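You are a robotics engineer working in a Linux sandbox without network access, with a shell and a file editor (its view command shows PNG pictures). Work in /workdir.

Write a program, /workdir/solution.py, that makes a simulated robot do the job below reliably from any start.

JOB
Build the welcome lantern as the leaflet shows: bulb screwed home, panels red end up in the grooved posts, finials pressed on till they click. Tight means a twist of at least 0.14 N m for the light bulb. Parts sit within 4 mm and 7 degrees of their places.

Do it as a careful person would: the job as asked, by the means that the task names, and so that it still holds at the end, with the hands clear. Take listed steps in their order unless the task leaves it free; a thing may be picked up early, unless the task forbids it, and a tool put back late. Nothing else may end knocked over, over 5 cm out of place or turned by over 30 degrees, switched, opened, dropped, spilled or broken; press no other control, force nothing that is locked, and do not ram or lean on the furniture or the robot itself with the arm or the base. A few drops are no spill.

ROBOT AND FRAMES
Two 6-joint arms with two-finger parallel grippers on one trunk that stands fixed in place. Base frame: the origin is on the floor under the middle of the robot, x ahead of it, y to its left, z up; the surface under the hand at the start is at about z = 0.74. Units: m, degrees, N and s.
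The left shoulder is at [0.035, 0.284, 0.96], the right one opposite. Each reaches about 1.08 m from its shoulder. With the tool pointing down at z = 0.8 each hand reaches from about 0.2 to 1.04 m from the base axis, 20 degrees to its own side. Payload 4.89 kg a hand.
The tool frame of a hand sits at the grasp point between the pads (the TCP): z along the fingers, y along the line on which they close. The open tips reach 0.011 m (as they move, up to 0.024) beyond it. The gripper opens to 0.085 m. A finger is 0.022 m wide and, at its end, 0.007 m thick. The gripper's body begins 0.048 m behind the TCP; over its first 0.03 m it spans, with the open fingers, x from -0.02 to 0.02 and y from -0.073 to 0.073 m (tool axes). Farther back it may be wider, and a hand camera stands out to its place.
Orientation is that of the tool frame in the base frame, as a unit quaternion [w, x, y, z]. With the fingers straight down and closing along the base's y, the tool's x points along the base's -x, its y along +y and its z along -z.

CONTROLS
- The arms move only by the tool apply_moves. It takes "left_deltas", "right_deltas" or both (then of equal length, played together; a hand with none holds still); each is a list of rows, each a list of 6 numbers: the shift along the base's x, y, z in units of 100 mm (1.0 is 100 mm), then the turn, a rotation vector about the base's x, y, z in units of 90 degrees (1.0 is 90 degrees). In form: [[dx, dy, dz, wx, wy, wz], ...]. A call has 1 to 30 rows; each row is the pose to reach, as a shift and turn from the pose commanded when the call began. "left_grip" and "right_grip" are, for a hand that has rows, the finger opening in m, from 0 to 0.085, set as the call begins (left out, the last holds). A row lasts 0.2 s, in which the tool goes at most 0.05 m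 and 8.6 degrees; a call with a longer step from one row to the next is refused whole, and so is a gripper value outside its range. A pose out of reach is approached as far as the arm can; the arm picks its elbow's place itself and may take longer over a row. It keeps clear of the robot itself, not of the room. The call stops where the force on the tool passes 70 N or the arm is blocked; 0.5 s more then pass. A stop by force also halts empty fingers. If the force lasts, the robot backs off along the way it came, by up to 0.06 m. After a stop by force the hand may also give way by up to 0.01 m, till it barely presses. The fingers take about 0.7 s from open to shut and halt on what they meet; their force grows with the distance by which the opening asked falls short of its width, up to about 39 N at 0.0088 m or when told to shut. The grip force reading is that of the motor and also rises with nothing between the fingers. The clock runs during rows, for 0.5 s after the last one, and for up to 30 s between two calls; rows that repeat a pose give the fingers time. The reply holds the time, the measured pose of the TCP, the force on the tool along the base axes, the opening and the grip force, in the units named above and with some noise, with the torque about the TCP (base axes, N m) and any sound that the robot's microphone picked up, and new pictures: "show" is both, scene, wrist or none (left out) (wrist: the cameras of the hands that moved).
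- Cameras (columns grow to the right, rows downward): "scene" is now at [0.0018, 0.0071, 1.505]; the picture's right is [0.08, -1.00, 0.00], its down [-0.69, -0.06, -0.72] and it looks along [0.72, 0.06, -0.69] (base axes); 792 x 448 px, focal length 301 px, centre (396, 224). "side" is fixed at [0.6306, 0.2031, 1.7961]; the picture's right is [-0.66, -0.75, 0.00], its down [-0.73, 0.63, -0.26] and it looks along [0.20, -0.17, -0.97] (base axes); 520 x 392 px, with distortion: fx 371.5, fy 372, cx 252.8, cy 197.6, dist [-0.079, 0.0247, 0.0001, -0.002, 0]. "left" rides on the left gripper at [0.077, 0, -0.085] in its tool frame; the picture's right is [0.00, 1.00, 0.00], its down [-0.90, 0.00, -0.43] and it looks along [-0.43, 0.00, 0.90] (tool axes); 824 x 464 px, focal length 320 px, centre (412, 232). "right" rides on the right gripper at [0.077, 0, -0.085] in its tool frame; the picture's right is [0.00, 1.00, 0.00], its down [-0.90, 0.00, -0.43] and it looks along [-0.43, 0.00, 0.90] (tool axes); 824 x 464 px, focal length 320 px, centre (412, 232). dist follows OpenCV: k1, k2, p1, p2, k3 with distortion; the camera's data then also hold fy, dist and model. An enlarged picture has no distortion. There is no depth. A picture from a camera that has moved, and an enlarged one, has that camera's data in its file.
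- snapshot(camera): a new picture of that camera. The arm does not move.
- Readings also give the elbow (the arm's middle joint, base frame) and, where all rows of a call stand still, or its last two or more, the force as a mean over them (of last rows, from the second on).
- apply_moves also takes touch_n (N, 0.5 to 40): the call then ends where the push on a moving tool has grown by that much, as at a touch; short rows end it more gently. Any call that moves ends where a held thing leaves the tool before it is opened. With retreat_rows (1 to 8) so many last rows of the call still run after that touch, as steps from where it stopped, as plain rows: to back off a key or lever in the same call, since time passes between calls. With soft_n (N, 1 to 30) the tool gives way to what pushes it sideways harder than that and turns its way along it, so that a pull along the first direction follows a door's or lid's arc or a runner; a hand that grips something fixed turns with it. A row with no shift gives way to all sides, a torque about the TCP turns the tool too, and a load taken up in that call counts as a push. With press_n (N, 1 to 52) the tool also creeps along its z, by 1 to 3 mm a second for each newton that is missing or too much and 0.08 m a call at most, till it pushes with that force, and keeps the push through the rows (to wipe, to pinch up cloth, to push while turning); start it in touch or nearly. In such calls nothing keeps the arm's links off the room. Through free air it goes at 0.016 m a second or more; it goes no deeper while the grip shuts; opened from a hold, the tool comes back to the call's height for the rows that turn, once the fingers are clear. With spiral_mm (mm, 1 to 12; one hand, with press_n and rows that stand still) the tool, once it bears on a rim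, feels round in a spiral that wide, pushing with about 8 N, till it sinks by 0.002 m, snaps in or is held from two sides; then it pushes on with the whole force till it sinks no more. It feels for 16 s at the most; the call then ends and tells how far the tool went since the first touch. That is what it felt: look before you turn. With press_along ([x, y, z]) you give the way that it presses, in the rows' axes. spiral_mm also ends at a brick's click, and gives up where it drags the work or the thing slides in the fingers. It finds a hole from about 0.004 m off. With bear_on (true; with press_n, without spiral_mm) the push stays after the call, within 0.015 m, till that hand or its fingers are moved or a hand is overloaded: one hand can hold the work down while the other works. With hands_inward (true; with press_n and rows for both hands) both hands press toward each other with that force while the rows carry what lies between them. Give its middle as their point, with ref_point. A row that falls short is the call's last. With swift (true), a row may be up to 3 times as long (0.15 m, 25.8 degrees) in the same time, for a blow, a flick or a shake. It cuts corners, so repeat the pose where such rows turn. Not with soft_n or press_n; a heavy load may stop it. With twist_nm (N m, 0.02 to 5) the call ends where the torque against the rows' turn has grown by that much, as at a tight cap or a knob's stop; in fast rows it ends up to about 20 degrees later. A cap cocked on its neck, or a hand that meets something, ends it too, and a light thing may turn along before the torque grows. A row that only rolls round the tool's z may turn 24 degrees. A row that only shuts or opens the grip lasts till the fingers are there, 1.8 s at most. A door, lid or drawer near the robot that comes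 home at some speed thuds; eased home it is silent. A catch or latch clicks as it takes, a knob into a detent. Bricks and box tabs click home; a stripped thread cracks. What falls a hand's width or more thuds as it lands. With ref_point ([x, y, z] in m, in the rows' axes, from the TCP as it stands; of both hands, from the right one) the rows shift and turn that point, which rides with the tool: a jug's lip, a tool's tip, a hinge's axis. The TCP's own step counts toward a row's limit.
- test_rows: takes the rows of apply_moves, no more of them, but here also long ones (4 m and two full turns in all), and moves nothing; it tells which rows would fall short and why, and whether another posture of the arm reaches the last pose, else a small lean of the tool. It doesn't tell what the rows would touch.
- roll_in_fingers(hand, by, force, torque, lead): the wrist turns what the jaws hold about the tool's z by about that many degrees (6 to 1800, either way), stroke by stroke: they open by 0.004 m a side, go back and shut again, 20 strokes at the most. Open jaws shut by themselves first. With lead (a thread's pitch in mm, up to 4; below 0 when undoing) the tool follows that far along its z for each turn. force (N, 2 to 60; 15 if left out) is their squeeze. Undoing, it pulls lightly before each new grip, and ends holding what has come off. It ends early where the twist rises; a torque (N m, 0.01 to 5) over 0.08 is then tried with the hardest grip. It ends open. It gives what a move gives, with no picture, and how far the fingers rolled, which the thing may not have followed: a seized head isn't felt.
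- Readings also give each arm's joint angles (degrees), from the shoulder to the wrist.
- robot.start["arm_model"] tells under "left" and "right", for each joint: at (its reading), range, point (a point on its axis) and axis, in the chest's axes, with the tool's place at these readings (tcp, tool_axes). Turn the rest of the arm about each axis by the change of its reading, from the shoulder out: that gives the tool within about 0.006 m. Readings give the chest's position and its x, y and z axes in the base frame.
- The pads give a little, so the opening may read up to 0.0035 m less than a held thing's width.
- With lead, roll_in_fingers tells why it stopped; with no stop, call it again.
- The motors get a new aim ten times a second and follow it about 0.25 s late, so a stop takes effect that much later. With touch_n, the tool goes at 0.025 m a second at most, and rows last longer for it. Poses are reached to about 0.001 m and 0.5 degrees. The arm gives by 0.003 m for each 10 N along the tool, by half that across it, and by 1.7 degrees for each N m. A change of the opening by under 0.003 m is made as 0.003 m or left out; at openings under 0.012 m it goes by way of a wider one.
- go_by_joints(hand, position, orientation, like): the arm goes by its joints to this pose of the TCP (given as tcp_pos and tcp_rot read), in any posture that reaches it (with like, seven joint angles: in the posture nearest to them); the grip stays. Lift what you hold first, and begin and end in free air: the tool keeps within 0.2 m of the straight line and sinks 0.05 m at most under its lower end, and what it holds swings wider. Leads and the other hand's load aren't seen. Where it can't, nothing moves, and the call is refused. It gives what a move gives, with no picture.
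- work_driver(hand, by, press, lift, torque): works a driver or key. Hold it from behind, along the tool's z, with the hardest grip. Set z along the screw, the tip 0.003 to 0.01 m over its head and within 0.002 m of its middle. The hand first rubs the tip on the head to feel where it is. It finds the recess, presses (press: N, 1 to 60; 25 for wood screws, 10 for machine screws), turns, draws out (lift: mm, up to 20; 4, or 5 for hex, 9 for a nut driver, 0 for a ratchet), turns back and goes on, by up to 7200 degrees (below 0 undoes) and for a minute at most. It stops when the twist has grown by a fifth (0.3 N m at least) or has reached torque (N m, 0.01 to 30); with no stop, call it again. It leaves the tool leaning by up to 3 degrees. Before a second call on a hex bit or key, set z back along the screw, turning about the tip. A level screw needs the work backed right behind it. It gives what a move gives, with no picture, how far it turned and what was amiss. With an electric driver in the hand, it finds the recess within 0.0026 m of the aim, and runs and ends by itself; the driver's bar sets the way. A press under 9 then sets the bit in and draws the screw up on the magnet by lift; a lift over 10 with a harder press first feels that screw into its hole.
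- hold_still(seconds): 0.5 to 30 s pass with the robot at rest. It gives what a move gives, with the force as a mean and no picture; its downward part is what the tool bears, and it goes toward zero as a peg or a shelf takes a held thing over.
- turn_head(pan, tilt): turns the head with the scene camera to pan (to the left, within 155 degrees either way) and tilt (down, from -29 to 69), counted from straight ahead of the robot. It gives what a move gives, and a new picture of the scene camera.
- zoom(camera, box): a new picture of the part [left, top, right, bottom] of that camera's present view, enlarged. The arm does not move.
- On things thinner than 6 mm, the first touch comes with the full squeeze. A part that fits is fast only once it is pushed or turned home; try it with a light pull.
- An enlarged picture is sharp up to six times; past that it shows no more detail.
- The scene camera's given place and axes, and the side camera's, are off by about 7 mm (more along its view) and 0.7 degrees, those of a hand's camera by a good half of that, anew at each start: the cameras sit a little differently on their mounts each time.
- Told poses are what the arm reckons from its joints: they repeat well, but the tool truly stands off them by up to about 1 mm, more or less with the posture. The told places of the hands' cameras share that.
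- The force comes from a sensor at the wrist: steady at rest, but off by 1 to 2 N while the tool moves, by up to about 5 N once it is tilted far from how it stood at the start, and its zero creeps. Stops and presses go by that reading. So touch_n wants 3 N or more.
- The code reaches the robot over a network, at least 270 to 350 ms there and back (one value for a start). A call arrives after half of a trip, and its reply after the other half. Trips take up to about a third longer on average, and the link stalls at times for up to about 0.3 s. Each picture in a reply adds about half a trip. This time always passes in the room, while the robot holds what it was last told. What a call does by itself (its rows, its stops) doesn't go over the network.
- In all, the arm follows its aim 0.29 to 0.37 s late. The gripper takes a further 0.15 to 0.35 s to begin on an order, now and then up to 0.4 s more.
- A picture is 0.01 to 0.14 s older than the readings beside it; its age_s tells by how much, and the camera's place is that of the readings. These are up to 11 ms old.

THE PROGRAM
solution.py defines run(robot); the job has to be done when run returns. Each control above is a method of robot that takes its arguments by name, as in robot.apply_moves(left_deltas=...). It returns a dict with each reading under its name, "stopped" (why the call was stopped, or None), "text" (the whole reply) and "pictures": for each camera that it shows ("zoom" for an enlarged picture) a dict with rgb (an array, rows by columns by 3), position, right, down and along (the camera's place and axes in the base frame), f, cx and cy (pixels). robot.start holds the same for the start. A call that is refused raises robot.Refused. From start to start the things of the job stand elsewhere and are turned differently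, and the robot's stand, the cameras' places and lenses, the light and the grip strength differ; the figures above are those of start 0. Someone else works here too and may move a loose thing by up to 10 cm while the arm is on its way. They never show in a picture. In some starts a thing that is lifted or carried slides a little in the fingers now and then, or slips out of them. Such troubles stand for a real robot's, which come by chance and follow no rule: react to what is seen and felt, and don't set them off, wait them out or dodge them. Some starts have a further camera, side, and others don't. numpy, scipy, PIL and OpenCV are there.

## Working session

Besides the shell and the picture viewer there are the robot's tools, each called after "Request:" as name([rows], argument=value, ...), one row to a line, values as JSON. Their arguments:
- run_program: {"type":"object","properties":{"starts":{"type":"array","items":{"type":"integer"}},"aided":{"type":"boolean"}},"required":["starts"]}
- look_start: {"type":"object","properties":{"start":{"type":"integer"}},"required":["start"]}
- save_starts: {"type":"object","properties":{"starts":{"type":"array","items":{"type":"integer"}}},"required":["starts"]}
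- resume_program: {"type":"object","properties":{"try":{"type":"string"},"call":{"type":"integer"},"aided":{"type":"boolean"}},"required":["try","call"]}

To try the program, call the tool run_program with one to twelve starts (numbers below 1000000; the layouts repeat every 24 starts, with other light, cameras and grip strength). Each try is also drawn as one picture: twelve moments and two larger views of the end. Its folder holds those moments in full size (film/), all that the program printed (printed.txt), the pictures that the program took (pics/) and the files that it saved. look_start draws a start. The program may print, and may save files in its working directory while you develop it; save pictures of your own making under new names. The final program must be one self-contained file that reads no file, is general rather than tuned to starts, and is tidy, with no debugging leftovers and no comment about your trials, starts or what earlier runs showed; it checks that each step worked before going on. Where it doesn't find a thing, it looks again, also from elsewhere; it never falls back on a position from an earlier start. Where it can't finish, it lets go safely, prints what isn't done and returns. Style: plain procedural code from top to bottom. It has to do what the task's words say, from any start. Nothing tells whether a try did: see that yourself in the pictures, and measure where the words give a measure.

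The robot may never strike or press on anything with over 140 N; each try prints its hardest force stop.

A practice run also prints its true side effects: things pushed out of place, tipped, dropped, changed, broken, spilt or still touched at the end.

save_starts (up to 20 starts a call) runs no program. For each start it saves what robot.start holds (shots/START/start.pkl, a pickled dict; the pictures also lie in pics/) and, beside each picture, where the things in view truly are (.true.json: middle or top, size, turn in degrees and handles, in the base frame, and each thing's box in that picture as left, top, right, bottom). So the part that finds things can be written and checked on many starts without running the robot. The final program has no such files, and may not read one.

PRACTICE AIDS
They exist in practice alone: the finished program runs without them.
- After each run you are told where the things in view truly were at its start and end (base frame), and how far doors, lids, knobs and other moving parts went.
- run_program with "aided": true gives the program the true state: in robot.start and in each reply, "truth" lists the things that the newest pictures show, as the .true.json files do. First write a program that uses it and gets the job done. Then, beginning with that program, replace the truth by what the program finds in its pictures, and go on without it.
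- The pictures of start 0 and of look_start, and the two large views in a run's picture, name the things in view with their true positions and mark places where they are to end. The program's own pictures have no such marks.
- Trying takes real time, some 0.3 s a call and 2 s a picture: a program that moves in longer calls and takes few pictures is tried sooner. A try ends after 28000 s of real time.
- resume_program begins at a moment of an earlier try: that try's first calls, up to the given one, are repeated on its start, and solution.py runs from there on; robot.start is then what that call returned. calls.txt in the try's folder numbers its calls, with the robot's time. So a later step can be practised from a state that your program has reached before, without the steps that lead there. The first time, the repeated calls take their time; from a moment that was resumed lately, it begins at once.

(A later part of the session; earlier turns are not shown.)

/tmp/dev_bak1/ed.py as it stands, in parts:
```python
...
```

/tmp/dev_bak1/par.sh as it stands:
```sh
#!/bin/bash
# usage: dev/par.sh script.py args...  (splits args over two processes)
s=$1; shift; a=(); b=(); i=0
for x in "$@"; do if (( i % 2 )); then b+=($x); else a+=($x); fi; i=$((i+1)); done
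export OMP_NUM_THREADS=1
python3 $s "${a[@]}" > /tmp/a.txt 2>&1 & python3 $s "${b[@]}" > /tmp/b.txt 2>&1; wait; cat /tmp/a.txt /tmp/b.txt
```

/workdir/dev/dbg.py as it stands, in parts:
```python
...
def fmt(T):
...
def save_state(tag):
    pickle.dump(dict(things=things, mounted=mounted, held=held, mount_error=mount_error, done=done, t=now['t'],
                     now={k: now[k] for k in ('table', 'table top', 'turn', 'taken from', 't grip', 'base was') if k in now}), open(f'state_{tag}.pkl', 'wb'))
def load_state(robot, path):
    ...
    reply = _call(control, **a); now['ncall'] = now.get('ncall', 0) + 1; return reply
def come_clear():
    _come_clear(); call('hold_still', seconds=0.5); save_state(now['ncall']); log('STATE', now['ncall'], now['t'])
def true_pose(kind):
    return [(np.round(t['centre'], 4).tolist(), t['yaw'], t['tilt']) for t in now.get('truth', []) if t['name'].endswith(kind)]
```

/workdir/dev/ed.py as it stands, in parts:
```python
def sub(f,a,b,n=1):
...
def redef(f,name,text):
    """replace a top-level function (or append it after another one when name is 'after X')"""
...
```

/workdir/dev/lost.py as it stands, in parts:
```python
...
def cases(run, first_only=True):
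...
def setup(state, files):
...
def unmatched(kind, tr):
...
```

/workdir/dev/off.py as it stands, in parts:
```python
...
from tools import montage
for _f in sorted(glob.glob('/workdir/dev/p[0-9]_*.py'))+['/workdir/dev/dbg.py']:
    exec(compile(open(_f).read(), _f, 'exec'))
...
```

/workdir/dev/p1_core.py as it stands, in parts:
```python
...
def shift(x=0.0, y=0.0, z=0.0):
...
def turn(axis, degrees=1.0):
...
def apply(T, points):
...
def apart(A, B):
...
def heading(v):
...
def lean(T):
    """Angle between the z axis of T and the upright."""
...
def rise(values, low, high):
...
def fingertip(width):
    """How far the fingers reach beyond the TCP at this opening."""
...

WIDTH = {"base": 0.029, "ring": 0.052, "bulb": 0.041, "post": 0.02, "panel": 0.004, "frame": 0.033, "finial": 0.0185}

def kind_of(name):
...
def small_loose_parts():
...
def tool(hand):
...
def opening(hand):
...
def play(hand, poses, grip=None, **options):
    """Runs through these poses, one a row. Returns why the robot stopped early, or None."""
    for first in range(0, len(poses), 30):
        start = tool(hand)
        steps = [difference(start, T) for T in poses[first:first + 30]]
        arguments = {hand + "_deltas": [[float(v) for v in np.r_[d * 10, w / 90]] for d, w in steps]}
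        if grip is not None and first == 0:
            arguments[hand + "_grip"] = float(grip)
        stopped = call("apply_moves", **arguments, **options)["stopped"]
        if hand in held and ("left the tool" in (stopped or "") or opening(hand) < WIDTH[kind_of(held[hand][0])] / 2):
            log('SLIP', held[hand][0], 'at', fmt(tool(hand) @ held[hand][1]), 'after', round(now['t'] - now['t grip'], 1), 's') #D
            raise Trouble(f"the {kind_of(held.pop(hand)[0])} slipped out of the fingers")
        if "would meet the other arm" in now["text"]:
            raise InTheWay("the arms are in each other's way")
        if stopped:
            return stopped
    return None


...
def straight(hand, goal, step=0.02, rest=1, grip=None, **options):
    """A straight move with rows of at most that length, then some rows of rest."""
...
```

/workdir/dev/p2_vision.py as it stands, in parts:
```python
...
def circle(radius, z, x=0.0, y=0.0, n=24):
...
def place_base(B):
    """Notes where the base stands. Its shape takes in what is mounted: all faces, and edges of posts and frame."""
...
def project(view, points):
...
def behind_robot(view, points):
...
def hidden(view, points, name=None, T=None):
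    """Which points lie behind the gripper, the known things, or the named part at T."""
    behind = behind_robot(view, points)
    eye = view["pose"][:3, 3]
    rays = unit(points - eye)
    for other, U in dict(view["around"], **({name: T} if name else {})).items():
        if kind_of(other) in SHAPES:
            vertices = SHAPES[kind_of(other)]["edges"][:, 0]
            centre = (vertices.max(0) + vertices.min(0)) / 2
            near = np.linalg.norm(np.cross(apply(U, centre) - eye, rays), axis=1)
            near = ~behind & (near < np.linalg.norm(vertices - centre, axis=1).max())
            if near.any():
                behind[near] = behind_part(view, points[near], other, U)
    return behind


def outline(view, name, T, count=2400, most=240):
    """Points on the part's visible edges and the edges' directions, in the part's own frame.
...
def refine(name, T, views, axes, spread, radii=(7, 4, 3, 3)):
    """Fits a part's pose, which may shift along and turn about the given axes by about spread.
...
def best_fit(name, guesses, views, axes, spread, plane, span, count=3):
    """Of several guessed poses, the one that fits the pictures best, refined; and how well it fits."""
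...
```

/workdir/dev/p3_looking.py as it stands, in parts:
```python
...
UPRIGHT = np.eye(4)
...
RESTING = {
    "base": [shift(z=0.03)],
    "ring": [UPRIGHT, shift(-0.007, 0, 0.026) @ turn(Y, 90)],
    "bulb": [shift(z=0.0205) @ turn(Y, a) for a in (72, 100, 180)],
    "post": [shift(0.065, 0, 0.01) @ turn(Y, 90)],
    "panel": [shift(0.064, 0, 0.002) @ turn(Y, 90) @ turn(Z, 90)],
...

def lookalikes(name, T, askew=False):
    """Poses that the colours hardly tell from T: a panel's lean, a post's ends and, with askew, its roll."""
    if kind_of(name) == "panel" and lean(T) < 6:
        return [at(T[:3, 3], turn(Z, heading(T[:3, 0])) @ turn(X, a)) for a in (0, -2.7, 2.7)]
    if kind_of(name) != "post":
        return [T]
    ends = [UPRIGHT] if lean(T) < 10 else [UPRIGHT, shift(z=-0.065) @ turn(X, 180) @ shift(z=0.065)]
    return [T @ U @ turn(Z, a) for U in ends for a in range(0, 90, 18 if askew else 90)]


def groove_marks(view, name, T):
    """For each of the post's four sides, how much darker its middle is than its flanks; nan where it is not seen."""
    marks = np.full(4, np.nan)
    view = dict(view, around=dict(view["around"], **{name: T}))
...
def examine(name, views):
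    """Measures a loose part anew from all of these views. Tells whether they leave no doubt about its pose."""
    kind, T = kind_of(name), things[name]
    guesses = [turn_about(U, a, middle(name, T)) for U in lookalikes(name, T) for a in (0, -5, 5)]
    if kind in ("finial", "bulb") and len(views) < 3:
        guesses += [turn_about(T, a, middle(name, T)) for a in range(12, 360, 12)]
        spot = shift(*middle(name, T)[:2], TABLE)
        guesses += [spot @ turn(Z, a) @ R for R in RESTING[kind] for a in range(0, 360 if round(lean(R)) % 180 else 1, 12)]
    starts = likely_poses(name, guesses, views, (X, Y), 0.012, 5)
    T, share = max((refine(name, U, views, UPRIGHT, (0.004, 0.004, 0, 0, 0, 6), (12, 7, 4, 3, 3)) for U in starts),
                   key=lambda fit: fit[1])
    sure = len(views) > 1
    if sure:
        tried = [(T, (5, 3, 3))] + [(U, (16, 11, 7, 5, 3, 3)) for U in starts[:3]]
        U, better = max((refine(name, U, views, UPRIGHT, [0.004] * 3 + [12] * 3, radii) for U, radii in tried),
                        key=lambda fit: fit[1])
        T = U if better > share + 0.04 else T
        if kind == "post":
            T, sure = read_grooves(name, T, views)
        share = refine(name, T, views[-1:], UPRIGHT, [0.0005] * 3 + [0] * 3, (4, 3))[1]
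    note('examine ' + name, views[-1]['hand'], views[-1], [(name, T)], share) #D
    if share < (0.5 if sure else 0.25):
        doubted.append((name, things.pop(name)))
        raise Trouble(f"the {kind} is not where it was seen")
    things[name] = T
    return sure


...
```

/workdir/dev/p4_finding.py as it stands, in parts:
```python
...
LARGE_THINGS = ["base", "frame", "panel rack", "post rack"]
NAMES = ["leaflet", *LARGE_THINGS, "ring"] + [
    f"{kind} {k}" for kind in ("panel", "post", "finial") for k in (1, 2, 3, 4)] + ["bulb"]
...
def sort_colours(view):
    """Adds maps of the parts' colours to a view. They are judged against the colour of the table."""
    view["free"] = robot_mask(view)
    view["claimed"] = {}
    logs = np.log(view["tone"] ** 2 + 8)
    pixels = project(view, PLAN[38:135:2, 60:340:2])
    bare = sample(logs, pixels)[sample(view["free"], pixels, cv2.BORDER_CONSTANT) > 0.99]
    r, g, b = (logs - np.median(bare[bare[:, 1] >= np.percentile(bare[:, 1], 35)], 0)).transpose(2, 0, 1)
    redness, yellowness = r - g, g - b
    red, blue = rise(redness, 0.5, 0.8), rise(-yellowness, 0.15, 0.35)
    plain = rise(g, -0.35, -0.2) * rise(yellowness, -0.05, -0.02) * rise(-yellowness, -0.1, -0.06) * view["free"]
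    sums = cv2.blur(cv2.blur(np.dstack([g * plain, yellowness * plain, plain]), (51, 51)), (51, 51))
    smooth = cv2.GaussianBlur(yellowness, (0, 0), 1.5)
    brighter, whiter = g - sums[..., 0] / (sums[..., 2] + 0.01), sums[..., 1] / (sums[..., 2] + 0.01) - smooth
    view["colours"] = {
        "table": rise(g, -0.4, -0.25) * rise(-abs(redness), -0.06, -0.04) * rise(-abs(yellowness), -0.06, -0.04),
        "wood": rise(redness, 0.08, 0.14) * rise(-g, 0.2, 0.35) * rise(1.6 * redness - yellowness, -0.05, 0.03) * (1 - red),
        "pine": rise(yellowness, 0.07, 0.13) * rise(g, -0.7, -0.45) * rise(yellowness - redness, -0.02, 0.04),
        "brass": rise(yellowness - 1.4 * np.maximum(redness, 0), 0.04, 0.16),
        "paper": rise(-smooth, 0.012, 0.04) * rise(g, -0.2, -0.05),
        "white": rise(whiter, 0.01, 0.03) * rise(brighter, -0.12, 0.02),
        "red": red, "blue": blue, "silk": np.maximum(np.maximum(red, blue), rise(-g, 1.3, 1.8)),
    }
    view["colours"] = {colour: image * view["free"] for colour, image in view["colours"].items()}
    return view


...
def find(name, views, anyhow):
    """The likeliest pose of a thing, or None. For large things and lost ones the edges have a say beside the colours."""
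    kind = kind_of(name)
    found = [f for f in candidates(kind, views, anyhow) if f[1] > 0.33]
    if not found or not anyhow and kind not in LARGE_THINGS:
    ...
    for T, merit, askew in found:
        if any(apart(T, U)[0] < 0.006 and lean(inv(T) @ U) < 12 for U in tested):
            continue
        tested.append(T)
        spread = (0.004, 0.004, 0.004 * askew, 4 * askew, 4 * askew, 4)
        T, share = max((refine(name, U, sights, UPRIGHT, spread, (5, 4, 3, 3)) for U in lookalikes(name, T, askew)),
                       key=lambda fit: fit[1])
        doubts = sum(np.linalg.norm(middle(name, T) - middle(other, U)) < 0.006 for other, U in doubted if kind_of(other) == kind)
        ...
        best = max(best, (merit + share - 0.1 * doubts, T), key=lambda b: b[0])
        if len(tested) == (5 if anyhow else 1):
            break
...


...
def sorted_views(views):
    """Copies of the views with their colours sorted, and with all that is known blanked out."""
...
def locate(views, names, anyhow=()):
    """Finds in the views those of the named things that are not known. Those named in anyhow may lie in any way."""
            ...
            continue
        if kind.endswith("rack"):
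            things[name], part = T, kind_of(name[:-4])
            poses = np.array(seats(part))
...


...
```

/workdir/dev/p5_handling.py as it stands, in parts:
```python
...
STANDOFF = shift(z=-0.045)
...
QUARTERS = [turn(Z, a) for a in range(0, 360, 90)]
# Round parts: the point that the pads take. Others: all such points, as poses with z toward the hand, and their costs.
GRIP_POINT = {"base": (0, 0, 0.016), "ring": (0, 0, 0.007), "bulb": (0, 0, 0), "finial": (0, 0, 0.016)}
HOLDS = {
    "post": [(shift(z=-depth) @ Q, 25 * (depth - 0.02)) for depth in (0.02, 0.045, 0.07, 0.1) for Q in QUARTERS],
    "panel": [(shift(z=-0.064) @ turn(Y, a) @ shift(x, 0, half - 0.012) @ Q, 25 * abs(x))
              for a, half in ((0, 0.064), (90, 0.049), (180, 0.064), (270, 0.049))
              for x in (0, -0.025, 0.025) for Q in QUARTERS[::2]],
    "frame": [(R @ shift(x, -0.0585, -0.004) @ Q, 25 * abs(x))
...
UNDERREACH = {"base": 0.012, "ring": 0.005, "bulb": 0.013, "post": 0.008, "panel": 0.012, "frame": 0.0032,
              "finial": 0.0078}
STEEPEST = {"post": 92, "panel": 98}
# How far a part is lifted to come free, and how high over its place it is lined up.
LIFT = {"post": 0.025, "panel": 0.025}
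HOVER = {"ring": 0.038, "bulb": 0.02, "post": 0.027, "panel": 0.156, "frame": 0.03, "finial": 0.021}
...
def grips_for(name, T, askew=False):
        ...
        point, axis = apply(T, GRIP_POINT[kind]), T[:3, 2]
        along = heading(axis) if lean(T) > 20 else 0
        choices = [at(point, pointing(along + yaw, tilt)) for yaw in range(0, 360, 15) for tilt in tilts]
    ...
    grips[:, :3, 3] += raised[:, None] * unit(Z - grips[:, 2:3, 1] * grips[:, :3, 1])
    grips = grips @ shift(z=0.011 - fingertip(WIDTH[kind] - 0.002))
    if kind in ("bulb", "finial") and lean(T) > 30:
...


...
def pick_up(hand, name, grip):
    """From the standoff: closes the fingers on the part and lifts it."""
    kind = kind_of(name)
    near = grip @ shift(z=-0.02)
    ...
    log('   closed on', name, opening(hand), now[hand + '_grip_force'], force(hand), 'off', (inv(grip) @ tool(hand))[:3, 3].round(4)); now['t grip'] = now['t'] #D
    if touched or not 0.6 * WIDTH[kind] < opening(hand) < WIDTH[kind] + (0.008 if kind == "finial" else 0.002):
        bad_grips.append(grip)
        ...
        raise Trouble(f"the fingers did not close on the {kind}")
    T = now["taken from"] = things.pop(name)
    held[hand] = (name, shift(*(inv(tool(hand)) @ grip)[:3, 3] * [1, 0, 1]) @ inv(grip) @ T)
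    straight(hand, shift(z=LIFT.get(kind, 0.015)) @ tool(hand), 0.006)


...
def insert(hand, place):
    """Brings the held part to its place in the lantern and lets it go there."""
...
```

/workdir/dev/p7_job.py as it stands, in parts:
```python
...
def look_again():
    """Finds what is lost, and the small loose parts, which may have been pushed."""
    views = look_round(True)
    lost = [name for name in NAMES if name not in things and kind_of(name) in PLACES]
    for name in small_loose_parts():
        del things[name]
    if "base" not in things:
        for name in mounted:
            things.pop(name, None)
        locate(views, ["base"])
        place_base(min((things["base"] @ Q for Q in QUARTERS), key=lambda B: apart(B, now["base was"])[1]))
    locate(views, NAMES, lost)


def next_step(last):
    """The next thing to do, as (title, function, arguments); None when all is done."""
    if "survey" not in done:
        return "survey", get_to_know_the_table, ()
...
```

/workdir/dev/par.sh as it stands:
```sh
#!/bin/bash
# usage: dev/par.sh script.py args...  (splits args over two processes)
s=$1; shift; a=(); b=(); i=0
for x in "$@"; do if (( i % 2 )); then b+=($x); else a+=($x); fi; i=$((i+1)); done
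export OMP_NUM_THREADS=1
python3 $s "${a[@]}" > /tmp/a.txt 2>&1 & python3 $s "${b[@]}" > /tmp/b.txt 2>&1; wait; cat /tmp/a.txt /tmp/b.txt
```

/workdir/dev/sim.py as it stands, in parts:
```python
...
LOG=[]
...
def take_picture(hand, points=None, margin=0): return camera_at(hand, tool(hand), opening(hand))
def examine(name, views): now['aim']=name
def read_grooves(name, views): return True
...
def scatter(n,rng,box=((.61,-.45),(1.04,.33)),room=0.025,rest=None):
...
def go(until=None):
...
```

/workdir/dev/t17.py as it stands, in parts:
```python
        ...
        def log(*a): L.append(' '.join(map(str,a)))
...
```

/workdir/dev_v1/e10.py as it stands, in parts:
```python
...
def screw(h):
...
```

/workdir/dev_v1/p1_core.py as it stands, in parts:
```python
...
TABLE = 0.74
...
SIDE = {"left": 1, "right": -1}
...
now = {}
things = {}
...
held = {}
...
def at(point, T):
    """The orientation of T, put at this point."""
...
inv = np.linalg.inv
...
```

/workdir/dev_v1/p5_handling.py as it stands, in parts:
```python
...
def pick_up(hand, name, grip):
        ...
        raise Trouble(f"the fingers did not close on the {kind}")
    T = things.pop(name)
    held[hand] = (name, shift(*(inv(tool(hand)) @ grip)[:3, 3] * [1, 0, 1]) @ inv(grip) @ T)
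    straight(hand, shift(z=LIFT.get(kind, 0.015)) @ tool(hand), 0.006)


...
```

View /tmp/m.png

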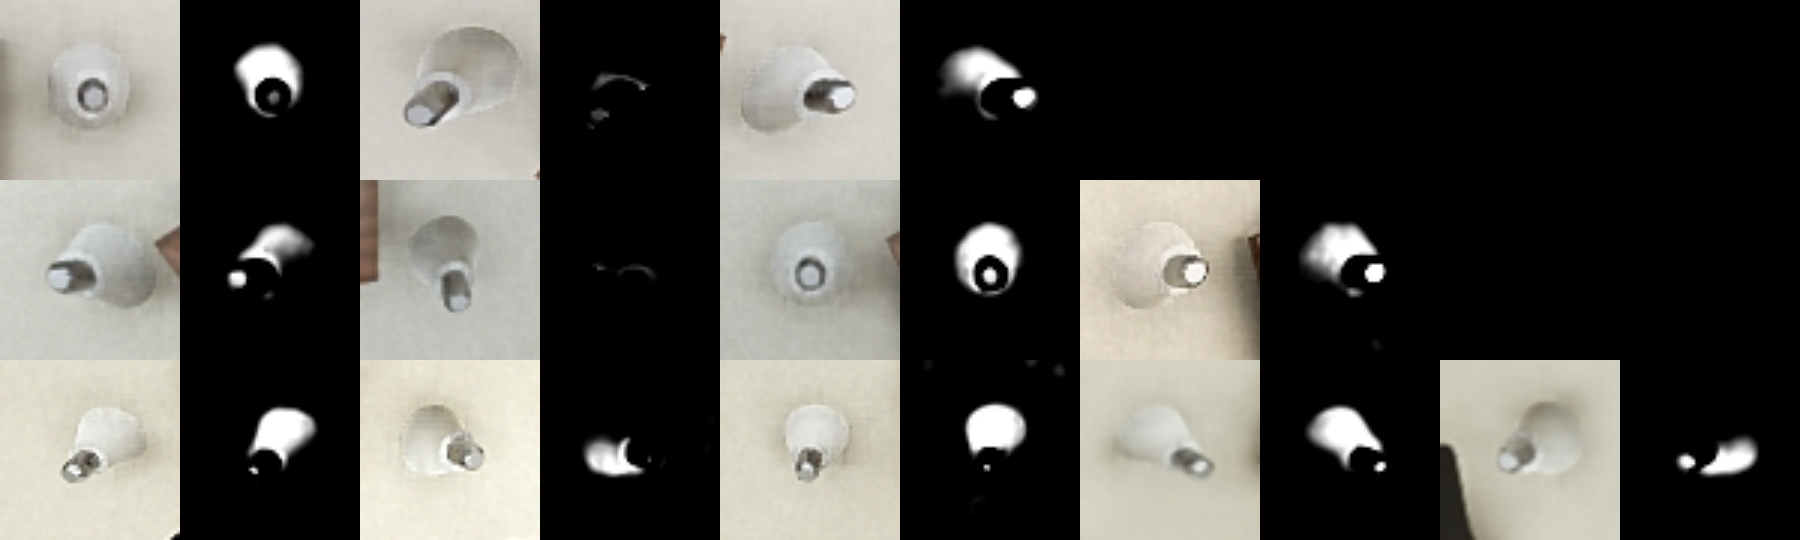

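```bash
cd /workdir && cat dev/t5.py; python3 - <<'E'
import sys; sys.path.insert(0,'dev')
from ed import *
sub('p4','rise(brighter, -0.12, 0.02)','(rise(brighter, -0.12, 0.02) + rise(brighter, -0.6, -0.35)) / 2')
E
python3 dev/t21.py
```

```text
exec(open('/workdir/dev/off.py').read())
import time
ims=[]
for s in map(int,sys.argv[1:]):
    t0=time.time(); L=[]; log=lambda *a: L.append(' '.join(map(str,a)))
    vs,tr=survey_data(s); things.clear(); locate(vs,NAMES)
    import re
    print(s,*[l.split()[1][:3]+(re.search(r'merit 0(\S+)',l).group(1) if 'merit' in l else '')+('/%d'%np.linalg.norm(list(map(int,re.search(r'err \[(.*?)\]',l).group(1).split()))) if 'err' in l else '') for l in L if 'edge' not in l],'%.0fs'%(time.time()-t0))
[0.32631478] [0.]
[0.3220701] [0.]
[0.33771333] [0.]
```

View /tmp/m.png

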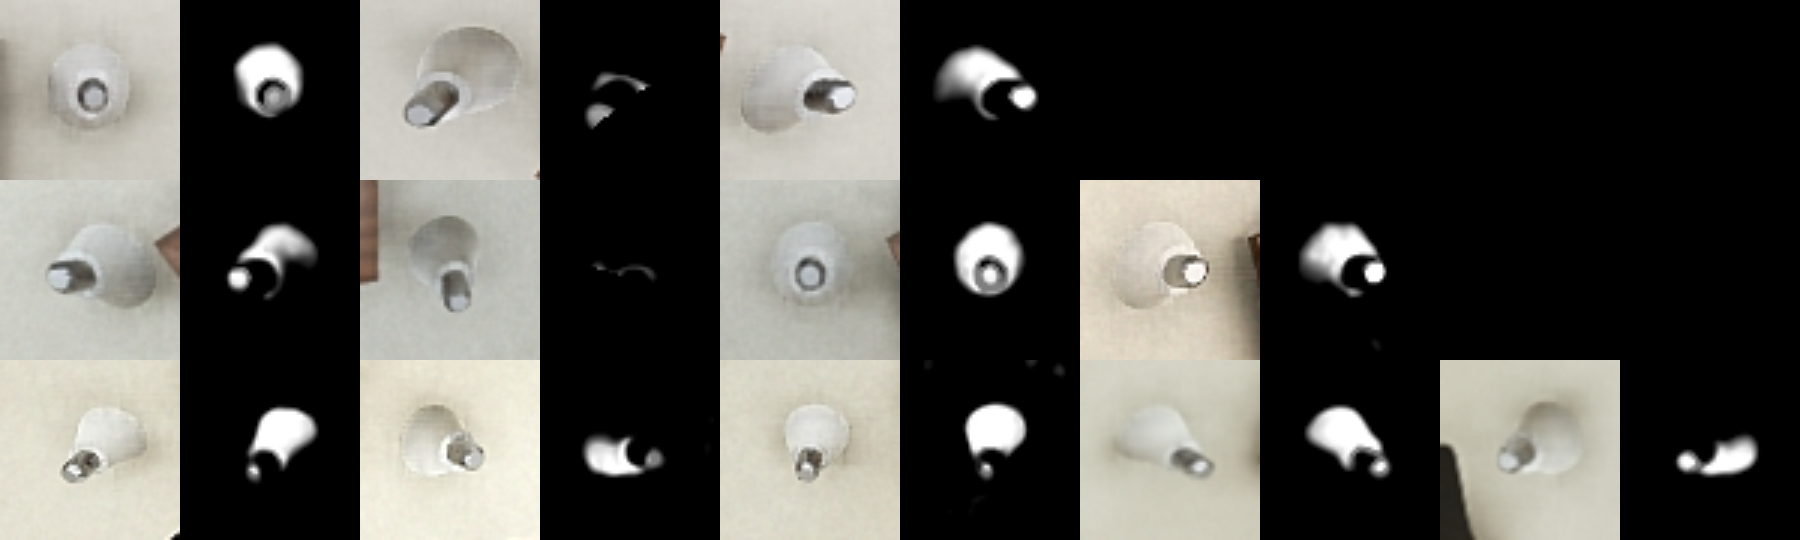

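```bash
cd /workdir && python3 - <<'E'
import sys; sys.path.insert(0,'dev')
from ed import *
sub('p4','(rise(brighter, -0.12, 0.02) + rise(brighter, -0.6, -0.35)) / 2','rise(brighter, -0.12, 0.02)')
redef('p3','lookalikes','''
def lookalikes(name, T, askew=False):
    """Poses that colours hardly tell from T: a panel's lean, an upturned bulb, a post's ends and, with askew, its roll."""
    kind = kind_of(name)
    if kind == "panel" and lean(T) < 6:
        return [at(T[:3, 3], turn(Z, heading(T[:3, 0])) @ turn(X, a)) for a in (0, -2.7, 2.7)]
    if kind == "bulb":
        return [T, shift(*T[:2, 3], TABLE) @ RESTING[kind][-1]]
    if kind != "post":
        return [T]
    ends = [UPRIGHT] if lean(T) < 10 else [UPRIGHT, shift(z=-0.065) @ turn(X, 180) @ shift(z=0.065)]
    return [T @ U @ turn(Z, a) for U in ends for a in range(0, 90, 18 if askew else 90)]
''')
sub('p4','''        T, share = max((refine(name, U, sights, UPRIGHT, spread, (5, 4, 3, 3)) for U in lookalikes(name, T, askew)),
                       key=lambda fit: fit[1])''','''        T, share = best_fit(name, lookalikes(name, T, askew), sights, UPRIGHT, spread, (X, Y), 0.008, 10)''')
sub('p4','if f[1] > 0.33]','if f[1] > (0.27 if anyhow else 0.35)]')
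sub('p4','lean(inv(T) @ U) < 12','lean(inv(T) @ U) < 7')
sub('p4','(5 if anyhow else 1)','(6 if anyhow else 1)')
sub('p7','''    for name in small_loose_parts():
        del things[name]
    if "base" not in things:
        for name in mounted:
            things.pop(name, None)
        locate(views, ["base"])
        place_base(min((things["base"] @ Q for Q in QUARTERS), key=lambda B: apart(B, now["base was"])[1]))
    locate(views, NAMES, lost)''','''    for name in small_loose_parts():
        del things[name]
    for name in [name for name in LARGE_THINGS if name in things and name not in mounted]:
        things[name], share = best_fit(name, [things[name]], views, UPRIGHT, (0.003, 0.003, 0, 0, 0, 3), (X, Y), 0.006)
        log('  still there?', name, fmt(things[name]), round(share, 2)) #D
        if share < 0.42:
            del things[name]
    if "base" not in things:
        for name in mounted:
            things.pop(name, None)
        locate(views, ["base"])
    place_base(min((things["base"] @ Q for Q in QUARTERS), key=lambda B: apart(B, now["base was"])[1]))
    locate(views, NAMES, lost)''')
sub('p7','"""Finds what is lost, and the small loose parts, which may have been pushed."""','"""Finds what is lost, and what may have been pushed."""')
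sub('p4','''        if kind.endswith("rack"):
            things[name], part''','''        if kind.endswith("rack") and not mounted:
            things[name], part''')
sub('p7','''def come_clear():
    """After a trouble: puts back what a hand holds, and draws both hands away."""
''','''def come_clear():
    """After a trouble: puts back what a hand holds, and draws both hands away."""
    for hand in SIDE:
        if hand not in held and opening(hand) < 0.08 and tool(hand)[2, 3] < TABLE + 0.35:
            straight(hand, shift(z=0.01) @ tool(hand) @ STANDOFF, 0.008, touch_n=10)
''')
E
cat > dev/t22.py <<'E'
exec(open('/workdir/dev/lost.py').read())
for run in sys.argv[1:]:
    for g,state,files in cases(run):
        vs,tr=setup(state,files); out=[]
        for name in LARGE_THINGS:
            if name in things and name not in mounted:
                T,share=best_fit(name, [things[name]], vs, UPRIGHT, (0.003, 0.003, 0, 0, 0, 3), (X, Y), 0.006)
                _,wrong=best_fit(name, [shift(.02,.015)@things[name]], vs, UPRIGHT, (0.003, 0.003, 0, 0, 0, 3), (X, Y), 0.006)
                out.append('%.2f/%.0f(%.2f)'%(share,1000*apart(T,things[name])[0],wrong))
        print(run,g,*out)
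E
dev/par.sh dev/t22.py 024_start7{2,3,6,8} 024_start8{1,3};  dev/par.sh dev/t17.py $(cd runs; ls -d 024_*) | cut -c1-170 | grep -v "^ok"
```

```text
024_start72 1 0.88/1(0.46) 0.88/0(0.45) 0.77/0(0.45) 0.93/0(0.66)
024_start76 1 0.83/1(0.53) 0.78/0(0.45) 0.81/0(0.62) 0.83/0(0.44)
024_start76 2 0.88/1(0.56) 0.78/0(0.46) 0.80/1(0.43) 0.84/0(0.51)
024_start76 3 0.79/2(0.40) 0.78/0(0.49) 0.79/0(0.58) 0.83/0(0.53)
024_start76 4 0.78/0(0.44) 0.81/0(0.44) 0.80/1(0.66) 0.83/0(0.38)
024_start76 8 0.78/1(0.47) 0.82/0(0.47) 0.75/2(0.67) 0.87/0(0.50)
024_start81 1 0.82/1(0.45) 0.82/0(0.48) 0.86/0(0.37) 0.92/0(0.62)
024_start81 2 0.25/10(0.33) 0.83/10(0.54) 0.91/0(0.39) 0.87/0(0.58)
024_start81 6 0.24/10(0.32) 0.74/10(0.50) 0.86/0(0.42) 0.91/0(0.45)
024_start73 1 0.81/1(0.43) 0.85/0(0.47) 0.87/0(0.46) 0.90/0(0.65)
024_start73 3 0.74/1(0.43) 0.84/0(0.45) 0.84/0(0.52) 0.87/0(0.64)
024_start78 2 0.84/1(0.50) 0.75/0(0.48) 0.83/0(0.69) 0.78/0(0.44)
024_start78 3 0.80/1(0.49) 0.74/0(0.44) 0.81/0(0.69) 0.78/0(0.41)
024_start78 7 0.82/1(0.49) 0.77/0(0.45) 0.82/1(0.61) 0.78/0(0.40)
024_start78 11 0.80/1(0.49) 0.76/0(0.45) 0.81/0(0.65) 0.77/0(0.36)
024_start78 13 0.77/1(0.44) 0.77/0(0.46) 0.84/0(0.66) 0.76/0(0.36)
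024_start83 1 0.84/1(0.55) 0.87/0(0.59) 0.87/0(0.46) 0.90/0(0.37)
024_start83 2 0.84/1(0.53) 0.85/0(0.59) 0.87/0(0.52) 0.88/0(0.43)
024_start83 3 0.84/0(0.57) 0.84/0(0.55) 0.89/0(0.48) 0.92/0(0.44)
024_start83 4 0.82/0(0.44) 0.89/0(0.60) 0.89/0(0.42) 0.85/0(0.43)
BAD 024_start72 1   found bulb (0.654 0.398 0.766) yaw -119 lean 4>-31 score 0.93 err [ 1 -9  5] yaw -169 tilt 180 6s
     truth [([0.651, 0.407, 0.747], -169, 180)]
    cand bulb (0.654 0.396 0.769) yaw 20 lean 15>30 merit 0.42 share 0.48 0 err [  0 -13   8] yaw -169 tilt 180
    cand bulb (0.654 0.398 0.766) yaw -119 lean 4>-31 merit 0.41 share 0.52 0 err [ 1 -9  5] yaw -169 tilt 180
    cand bulb (0.648 0.402 0.760) yaw 52 lean 180>-128 merit 0.32 share 0.45 0 err [-3 -5 28] yaw -169 tilt 180
    cand bulb (0.648 0.392 0.760) yaw 180 lean 180>-0 merit 0.32 share 0.43 0 err [ -3 -15  28] yaw -169 tilt 180
    cand bulb (0.649 0.387 0.760) yaw 180 lean 180>-0 merit 0.31 share 0.52 0 err [ -2 -20  28] yaw -169 tilt 180
    cand bulb (0.649 0.405 0.760) yaw -115 lean 100>65 merit 0.31 share 0.50 0 err [ -8 -15  16] yaw -169 tilt 180
BAD 024_start79 1   found bulb (0.664 0.095 0.778) yaw -3 lean 13>-3 score 0.95 err [-10  -1  17] yaw 65 tilt 180 7s
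     truth [([0.671, 0.096, 0.746], 65, 180)]
    cand bulb (0.669 0.084 0.760) yaw -180 lean 178>79 merit 0.40 share 0.53 0 err [ -2 -12  28] yaw 65 tilt 180
    cand bulb (0.664 0.095 0.778) yaw -3 lean 13>-3 merit 0.38 share 0.58 0 err [-10  -1  17] yaw 65 tilt 180
    cand bulb (0.669 0.084 0.760) yaw -180 lean 180>0 merit 0.33 share 0.54 0 err [ -2 -12  28] yaw 65 tilt 180
    cand bulb (0.669 0.084 0.760) yaw 180 lean 180>-0 merit 0.32 share 0.54 0 err [ -2 -12  28] yaw 65 tilt 180
    cand bulb (0.669 0.084 0.760) yaw 180 lean 180>-0 merit 0.31 share 0.54 0 err [ -2 -12  28] yaw 65 tilt 180
    cand bulb (0.669 0.084 0.760) yaw -180 lean 180>0 merit 0.31 share 0.54 0 err [ -2 -12  28] yaw 65 tilt 180
BAD 024_start81 2   found post 1 (0.776 0.108 0.891) yaw -165 lean 0>-154 score 1.15 err [ 0  0 -9] yaw -162 tilt 0 11s
     truth [([0.776, 0.108, 0.836], -162, 0)]
    cand post 1 (0.829 -0.005 0.750) yaw -71 lean 90>-71 merit 0.56 share 0.52 0 err [ 32 -52 -86] yaw -162 tilt 0
    cand post 1 (0.794 0.117 0.750) yaw 13 lean 90>13 merit 0.54 share 0.44 0 err [-44  -6 -86] yaw -162 tilt 0
    cand post 1 (0.830 -0.010 0.757) yaw 15 lean 89>-72 merit 0.54 share 0.57 0 err [ 35 -57 -80] yaw -162 tilt 0
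    cand post 1 (0.829 -0.010 0.759) yaw 13 lean 88>-73 merit 0.54 share 0.56 0 err [ 34 -57 -79] yaw -162 tilt 0
    cand post 1 (0.830 -0.006 0.750) yaw -73 lean 90>-73 merit 0.54 share 0.53 0 err [ 35 -52 -86] yaw -162 tilt 0
    cand post 1 (0.776 0.108 0.891) yaw -165 lean 0>-154 merit 0.53 share 0.62 0 err [ 0  0 -9] yaw -162 tilt 0
```

```bash
cd /workdir && cat > dev/t21.py <<'E'
exec(open('/workdir/dev/lost.py').read())
rows=[]
for run in ('024_start72','024_start79','024_start82'):
  for g,state,files in cases(run):
    vs,tr=setup(state,files); views=sorted_views(vs); t=unmatched('bulb',tr)[0]; P=np.array([*t['centre'][:2],.7605]); row=[];row2=[]
    T=at(P,turn(Y,180)); U,sh=refine('bulb',T,views,UPRIGHT,(.004,)*3+(4,)*3,(5,4,3,3)); print(t,fmt(U),sh)
    for v in views:
        u=project(v,P[None])[0]
        if (u>30).all() and (u<v['size']-30).all():
            c=lambda im: cv2.resize(im[int(u[1])-30:int(u[1])+30,int(u[0])-30:int(u[0])+30],None,fx=5,fy=5)
            im=c(v['rgb'][...,::-1]).copy(); pts,_=outline(v,'bulb',T,most=60)
            for q in (project(v,apply(T,pts))-(u.astype(int)-30))*5: cv2.circle(im,tuple(map(int,q)),1,(0,0,255),-1)
            row.append(im)
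    rows.append(np.hstack((row+[np.zeros((300,300,3))]*10)[:5]))
cv2.imwrite('/tmp/m.png',np.vstack(rows).astype(np.uint8))
E
python3 dev/t21.py
```

```text
{'name': 'light bulb', 'centre': [0.651, 0.407, 0.747], 'size': [0.041, 0.041, 0.069], 'yaw': -169.0, 'tilt': 180, 'foot_top_z': [0.712, 0.781]} (0.650 0.408 0.758) yaw 180 lean 176>69 0.4806895764555355
{'name': 'light bulb', 'centre': [0.671, 0.096, 0.746], 'size': [0.041, 0.041, 0.069], 'yaw': 65.0, 'tilt': 180, 'foot_top_z': [0.712, 0.781]} (0.670 0.099 0.758) yaw -180 lean 175>76 0.5371189069690576
{'name': 'light bulb', 'centre': [0.932, 0.023, 0.746], 'size': [0.041, 0.041, 0.069], 'yaw': 172.0, 'tilt': 180, 'foot_top_z': [0.712, 0.781]} (0.932 0.024 0.761) yaw -180 lean 179>54 0.4249456837229453
```

View /tmp/m.png

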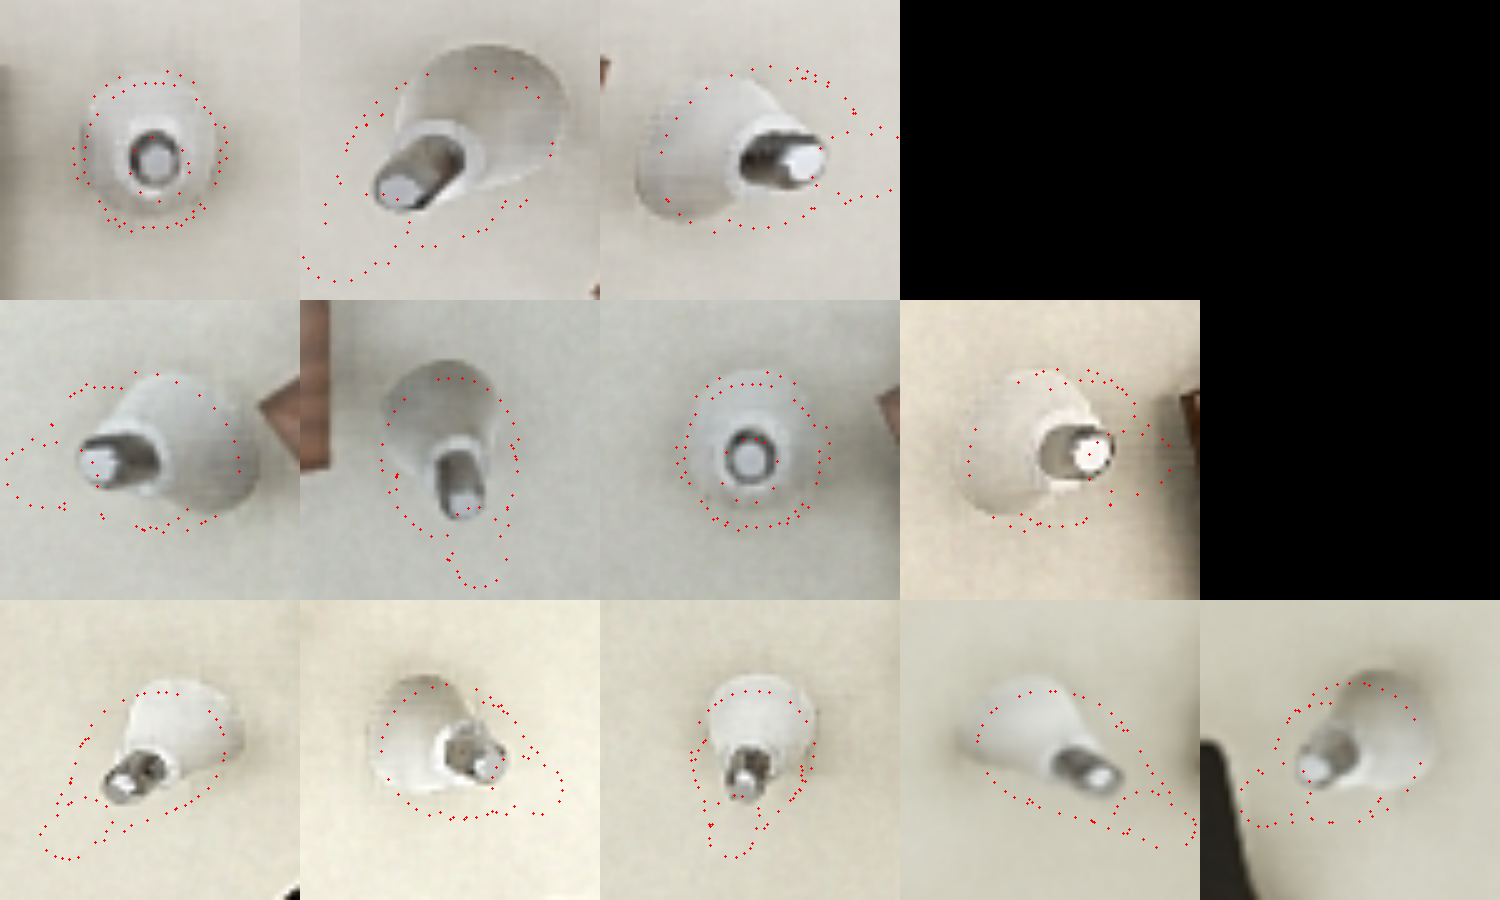

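```bash
cd /workdir
python3 - <<'E'
import sys; sys.path.insert(0,'dev')
from ed import *
sub('p3','''"bulb": [shift(z=0.0205) @ turn(Y, a) for a in (72, 100, 180)],''','''"bulb": [shift(z=height) @ turn(Y, a) for height, a in ((0.0205, 72), (0.02, 80), (0.0205, 100), (-0.0075, 180))],''')
sub('p2','''    """Which points lie behind the gripper, the known things, or the named part at T."""
    behind = behind_robot(view, points)''','''    """Which points lie behind the table top, the gripper, the known things, or the named part at T."""
    behind = behind_robot(view, points) | (points[:, 2] < TABLE - 0.004)''')
sub('p1','''WIDTH = {"base": 0.029, "ring": 0.052, "bulb": 0.041, "post": 0.02, "panel": 0.004, "frame": 0.033, "finial": 0.0185}''',
'''# How thick things are where the fingers take them.
WIDTH = {"base": 0.029, "ring": 0.052, "bulb": 0.041, "screw": 0.014, "post": 0.02, "panel": 0.004, "frame": 0.033,
         "finial": 0.0185}''')
sub('p1','opening(hand) < WIDTH[kind_of(held[hand][0])] / 2','opening(hand) < now["held width"] / 2')
sub('p5','''"finial": (0, 0, 0.016)}
HOLDS''','''"finial": (0, 0, 0.016),
              "screw": (0, 0, -0.0445)}
HOLDS''')
sub('p5','''              "finial": 0.0078}''','''              "finial": 0.0078, "screw": 0.02}''')
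sub('p5','LIFT = {"post": 0.025, "panel": 0.025}','LIFT = {"post": 0.025, "panel": 0.025, "screw": 0.04}')
redef('p5','after gap_for','''
def taken_by(name, T):
    """What the fingers take: the part as it is or, if it is a bulb that stands on its head, the screw."""
    return "screw" if name == "bulb" and lean(T) > 140 else kind_of(name)
''')
sub('p5','''    kind = kind_of(name)
    tilts = np.arange(-120''','''    kind = taken_by(name, T)
    tilts = np.arange(-120''')
sub('p5','along = heading(axis) if lean(T) > 20 else 0','along = heading(axis) if 20 < lean(T) < 160 else 0')
sub('p5','grips = grips @ shift(z=0.011 - fingertip(WIDTH[kind] - 0.002))','grips = grips @ shift(z=(0.004 if kind == "screw" else 0.011) - fingertip(WIDTH[kind] - 0.002))')
sub('p5','''    """From the standoff: closes the fingers on the part and lifts it."""
    kind = kind_of(name)''','''    """From the standoff: closes the fingers on the part and lifts it."""
    kind = taken_by(name, things[name])''')
sub('p5','''    T = now["taken from"] = things.pop(name)
''','''    T = things.pop(name)
    now.update({"taken from": T, "held width": WIDTH[kind]})
''')
sub('p5','WIDTH[kind] + (0.008 if kind == "finial" else 0.002)','WIDTH[kind] + (0.008 if kind in ("finial", "screw") else 0.002)')
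sub('p5','''    kind, T = kind_of(name), things[name]
    rest = RESTING[kind][-1 if kind == "frame" or kind == "finial" and lean(T) < 30 else 0]
''','''    kind, T = kind_of(name), things[name]
    rest = RESTING[kind][int(taken_by(name, T) in ("frame", "screw") or kind == "finial" and lean(T) < 30)]
''')
sub('p7','if share < 0.42:','if share < 0.62:')
sub('/workdir/dev/dbg.py',"'taken from', ","'taken from', 'held width', ")
E
cat > dev/t23.py <<'E'
__name__='x'; exec(open('/workdir/dev/sim.py').read())
_examine=examine
def examine(name,views): now['aim']=taken_by(name,things[name]); return True
for a in sys.argv[1:]:
    k=int(a); res=[]
    for seed in range(4):
        setup(k); go('bulb'); rng=np.random.default_rng(seed+k*10); scatter('bulb',rng,room=0.012,rest=RESTING['bulb'][-1]); where=fmt(things['bulb']); LOG.clear(); t0=time.time()
        out=go('post 1'); print(k,seed,out or 'ok',[l[8:50] for l in LOG if 'grip ' in l][:0],where if out else '','%.0fs'%(time.time()-t0))
E
sed -i "s/^def examine(name, views): now\['aim'\]=name/def examine(name, views): now['aim']=taken_by(name,things[name]); return len(views)>1/" dev/sim.py
dev/par.sh dev/t23.py 0 1 2 3 4 5; dev/par.sh dev/t17.py 024_start72 024_start79 024_start82 | cut -c1-150
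```

```text
0 0 ok []  5s
0 1 ok []  3s
0 2 ok []  2s
0 3 ok []  4s
2 0 ok []  5s
2 1 ok []  4s
2 2 ok []  4s
Traceback (most recent call last):
  File "<string>", line 57, in go
  File "/workdir/dev/p5_handling.py", line 340, in mount
    return rescue_panel(name) if kind == "panel" else lay_aside(name, extent("base", things["base"]))
                                                      ~~~~~~~~~^^^^^^^^^^^^^^^^^^^^^^^^^^^^^^^^^^^^^^
  File "/workdir/dev/p5_handling.py", line 242, in lay_aside
    set_down(hand, goals)
    ~~~~~~~~^^^^^^^^^^^^^
  File "/workdir/dev/p5_handling.py", line 220, in set_down
    travel(hand, shift(z=0.015) @ P @ inv(held[hand][1]), step=0.02 if name == "base" else 0.036)
    ~~~~~~^^^^^^^^^^^^^^^^^^^^^^^^^^^^^^^^^^^^^^^^^^^^^^^^^^^^^^^^^^^^^^^^^^^^^^^^^^^^^^^^^^^^^^^
  File "/workdir/dev/p1_core.py", line 433, in travel
    poses = np.concatenate([[tool(hand)], arm_links(hand, route(hand, goal, max(opening(hand), grip or 0)))[0]])
                                                          ~~~~~^^^^^^^^^^^^^^^^^^^^^^^^^^^^^^^^^^^^^^^^^^^
  File "/workdir/dev/p1_core.py", line 425, in route
    raise Trouble("no free way for the " + hand + " hand")
x.Trouble: no free way for the right hand

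During handling of the above exception, another exception occurred:

Traceback (most recent call last):
  File "/workdir/dev/t23.py", line 8, in <module>
    out=go('post 1'); print(k,seed,out or 'ok',[l[8:50] for l in LOG if 'grip ' in l][:0],where if out else '','%.0fs'%(time.time()-t0))
  File "<string>", line 59, in go
  File "/workdir/dev/dbg.py", line 63, in come_clear
    _come_clear(); call('hold_still', seconds=0.5); save_state(now['ncall']); log('STATE', now['ncall'], now['t'])
                                                               ~~~^^^^^^^^^
KeyError: 'ncall'
1 0 ok []  5s
1 1 ok []  3s
1 2 ok []  4s
1 3 ok []  5s
3 0 ok []  5s
3 1 ok []  3s
3 2 ok []  4s
3 3 ok []  4s
5 0 ok []  5s
5 1 ok []  4s
5 2 ok []  5s
Traceback (most recent call last):
  File "<string>", line 57, in go
  File "/workdir/dev/p5_handling.py", line 340, in mount
    return rescue_panel(name) if kind == "panel" else lay_aside(name, extent("base", things["base"]))
                                                      ~~~~~~~~~^^^^^^^^^^^^^^^^^^^^^^^^^^^^^^^^^^^^^^
  File "/workdir/dev/p5_handling.py", line 242, in lay_aside
    set_down(hand, goals)
    ~~~~~~~~^^^^^^^^^^^^^
  File "/workdir/dev/p5_handling.py", line 220, in set_down
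    travel(hand, shift(z=0.015) @ P @ inv(held[hand][1]), step=0.02 if name == "base" else 0.036)
    ~~~~~~^^^^^^^^^^^^^^^^^^^^^^^^^^^^^^^^^^^^^^^^^^^^^^^^^^^^^^^^^^^^^^^^^^^^^^^^^^^^^^^^^^^^^^^
  File "/workdir/dev/p1_core.py", line 433, in travel
    poses = np.concatenate([[tool(hand)], arm_links(hand, route(hand, goal, max(opening(hand), grip or 0)))[0]])
                                                          ~~~~~^^^^^^^^^^^^^^^^^^^^^^^^^^^^^^^^^^^^^^^^^^^
  File "/workdir/dev/p1_core.py", line 425, in route
    raise Trouble("no free way for the " + hand + " hand")
x.Trouble: no free way for the right hand

During handling of the above exception, another exception occurred:

Traceback (most recent call last):
  File "/workdir/dev/t23.py", line 8, in <module>
    out=go('post 1'); print(k,seed,out or 'ok',[l[8:50] for l in LOG if 'grip ' in l][:0],where if out else '','%.0fs'%(time.time()-t0))
  File "<string>", line 59, in go
  File "/workdir/dev/dbg.py", line 63, in come_clear
    _come_clear(); call('hold_still', seconds=0.5); save_state(now['ncall']); log('STATE', now['ncall'], now['t'])
                                                               ~~~^^^^^^^^^
KeyError: 'ncall'
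ok  024_start72 1   found bulb (0.652 0.407 0.732) yaw 180 lean 179>-122 score 1.21 err [0 1 0] yaw -169 tilt 180 7s
ok  024_start82 1   found bulb (0.933 0.023 0.733) yaw 180 lean 179>-153 score 1.31 err [1 1 0] yaw 172 tilt 180 7s
ok  024_start79 1   found bulb (0.670 0.096 0.732) yaw 180 lean 179>158 score 1.14 err [-1 -1  0] yaw 65 tilt 180 7s
```

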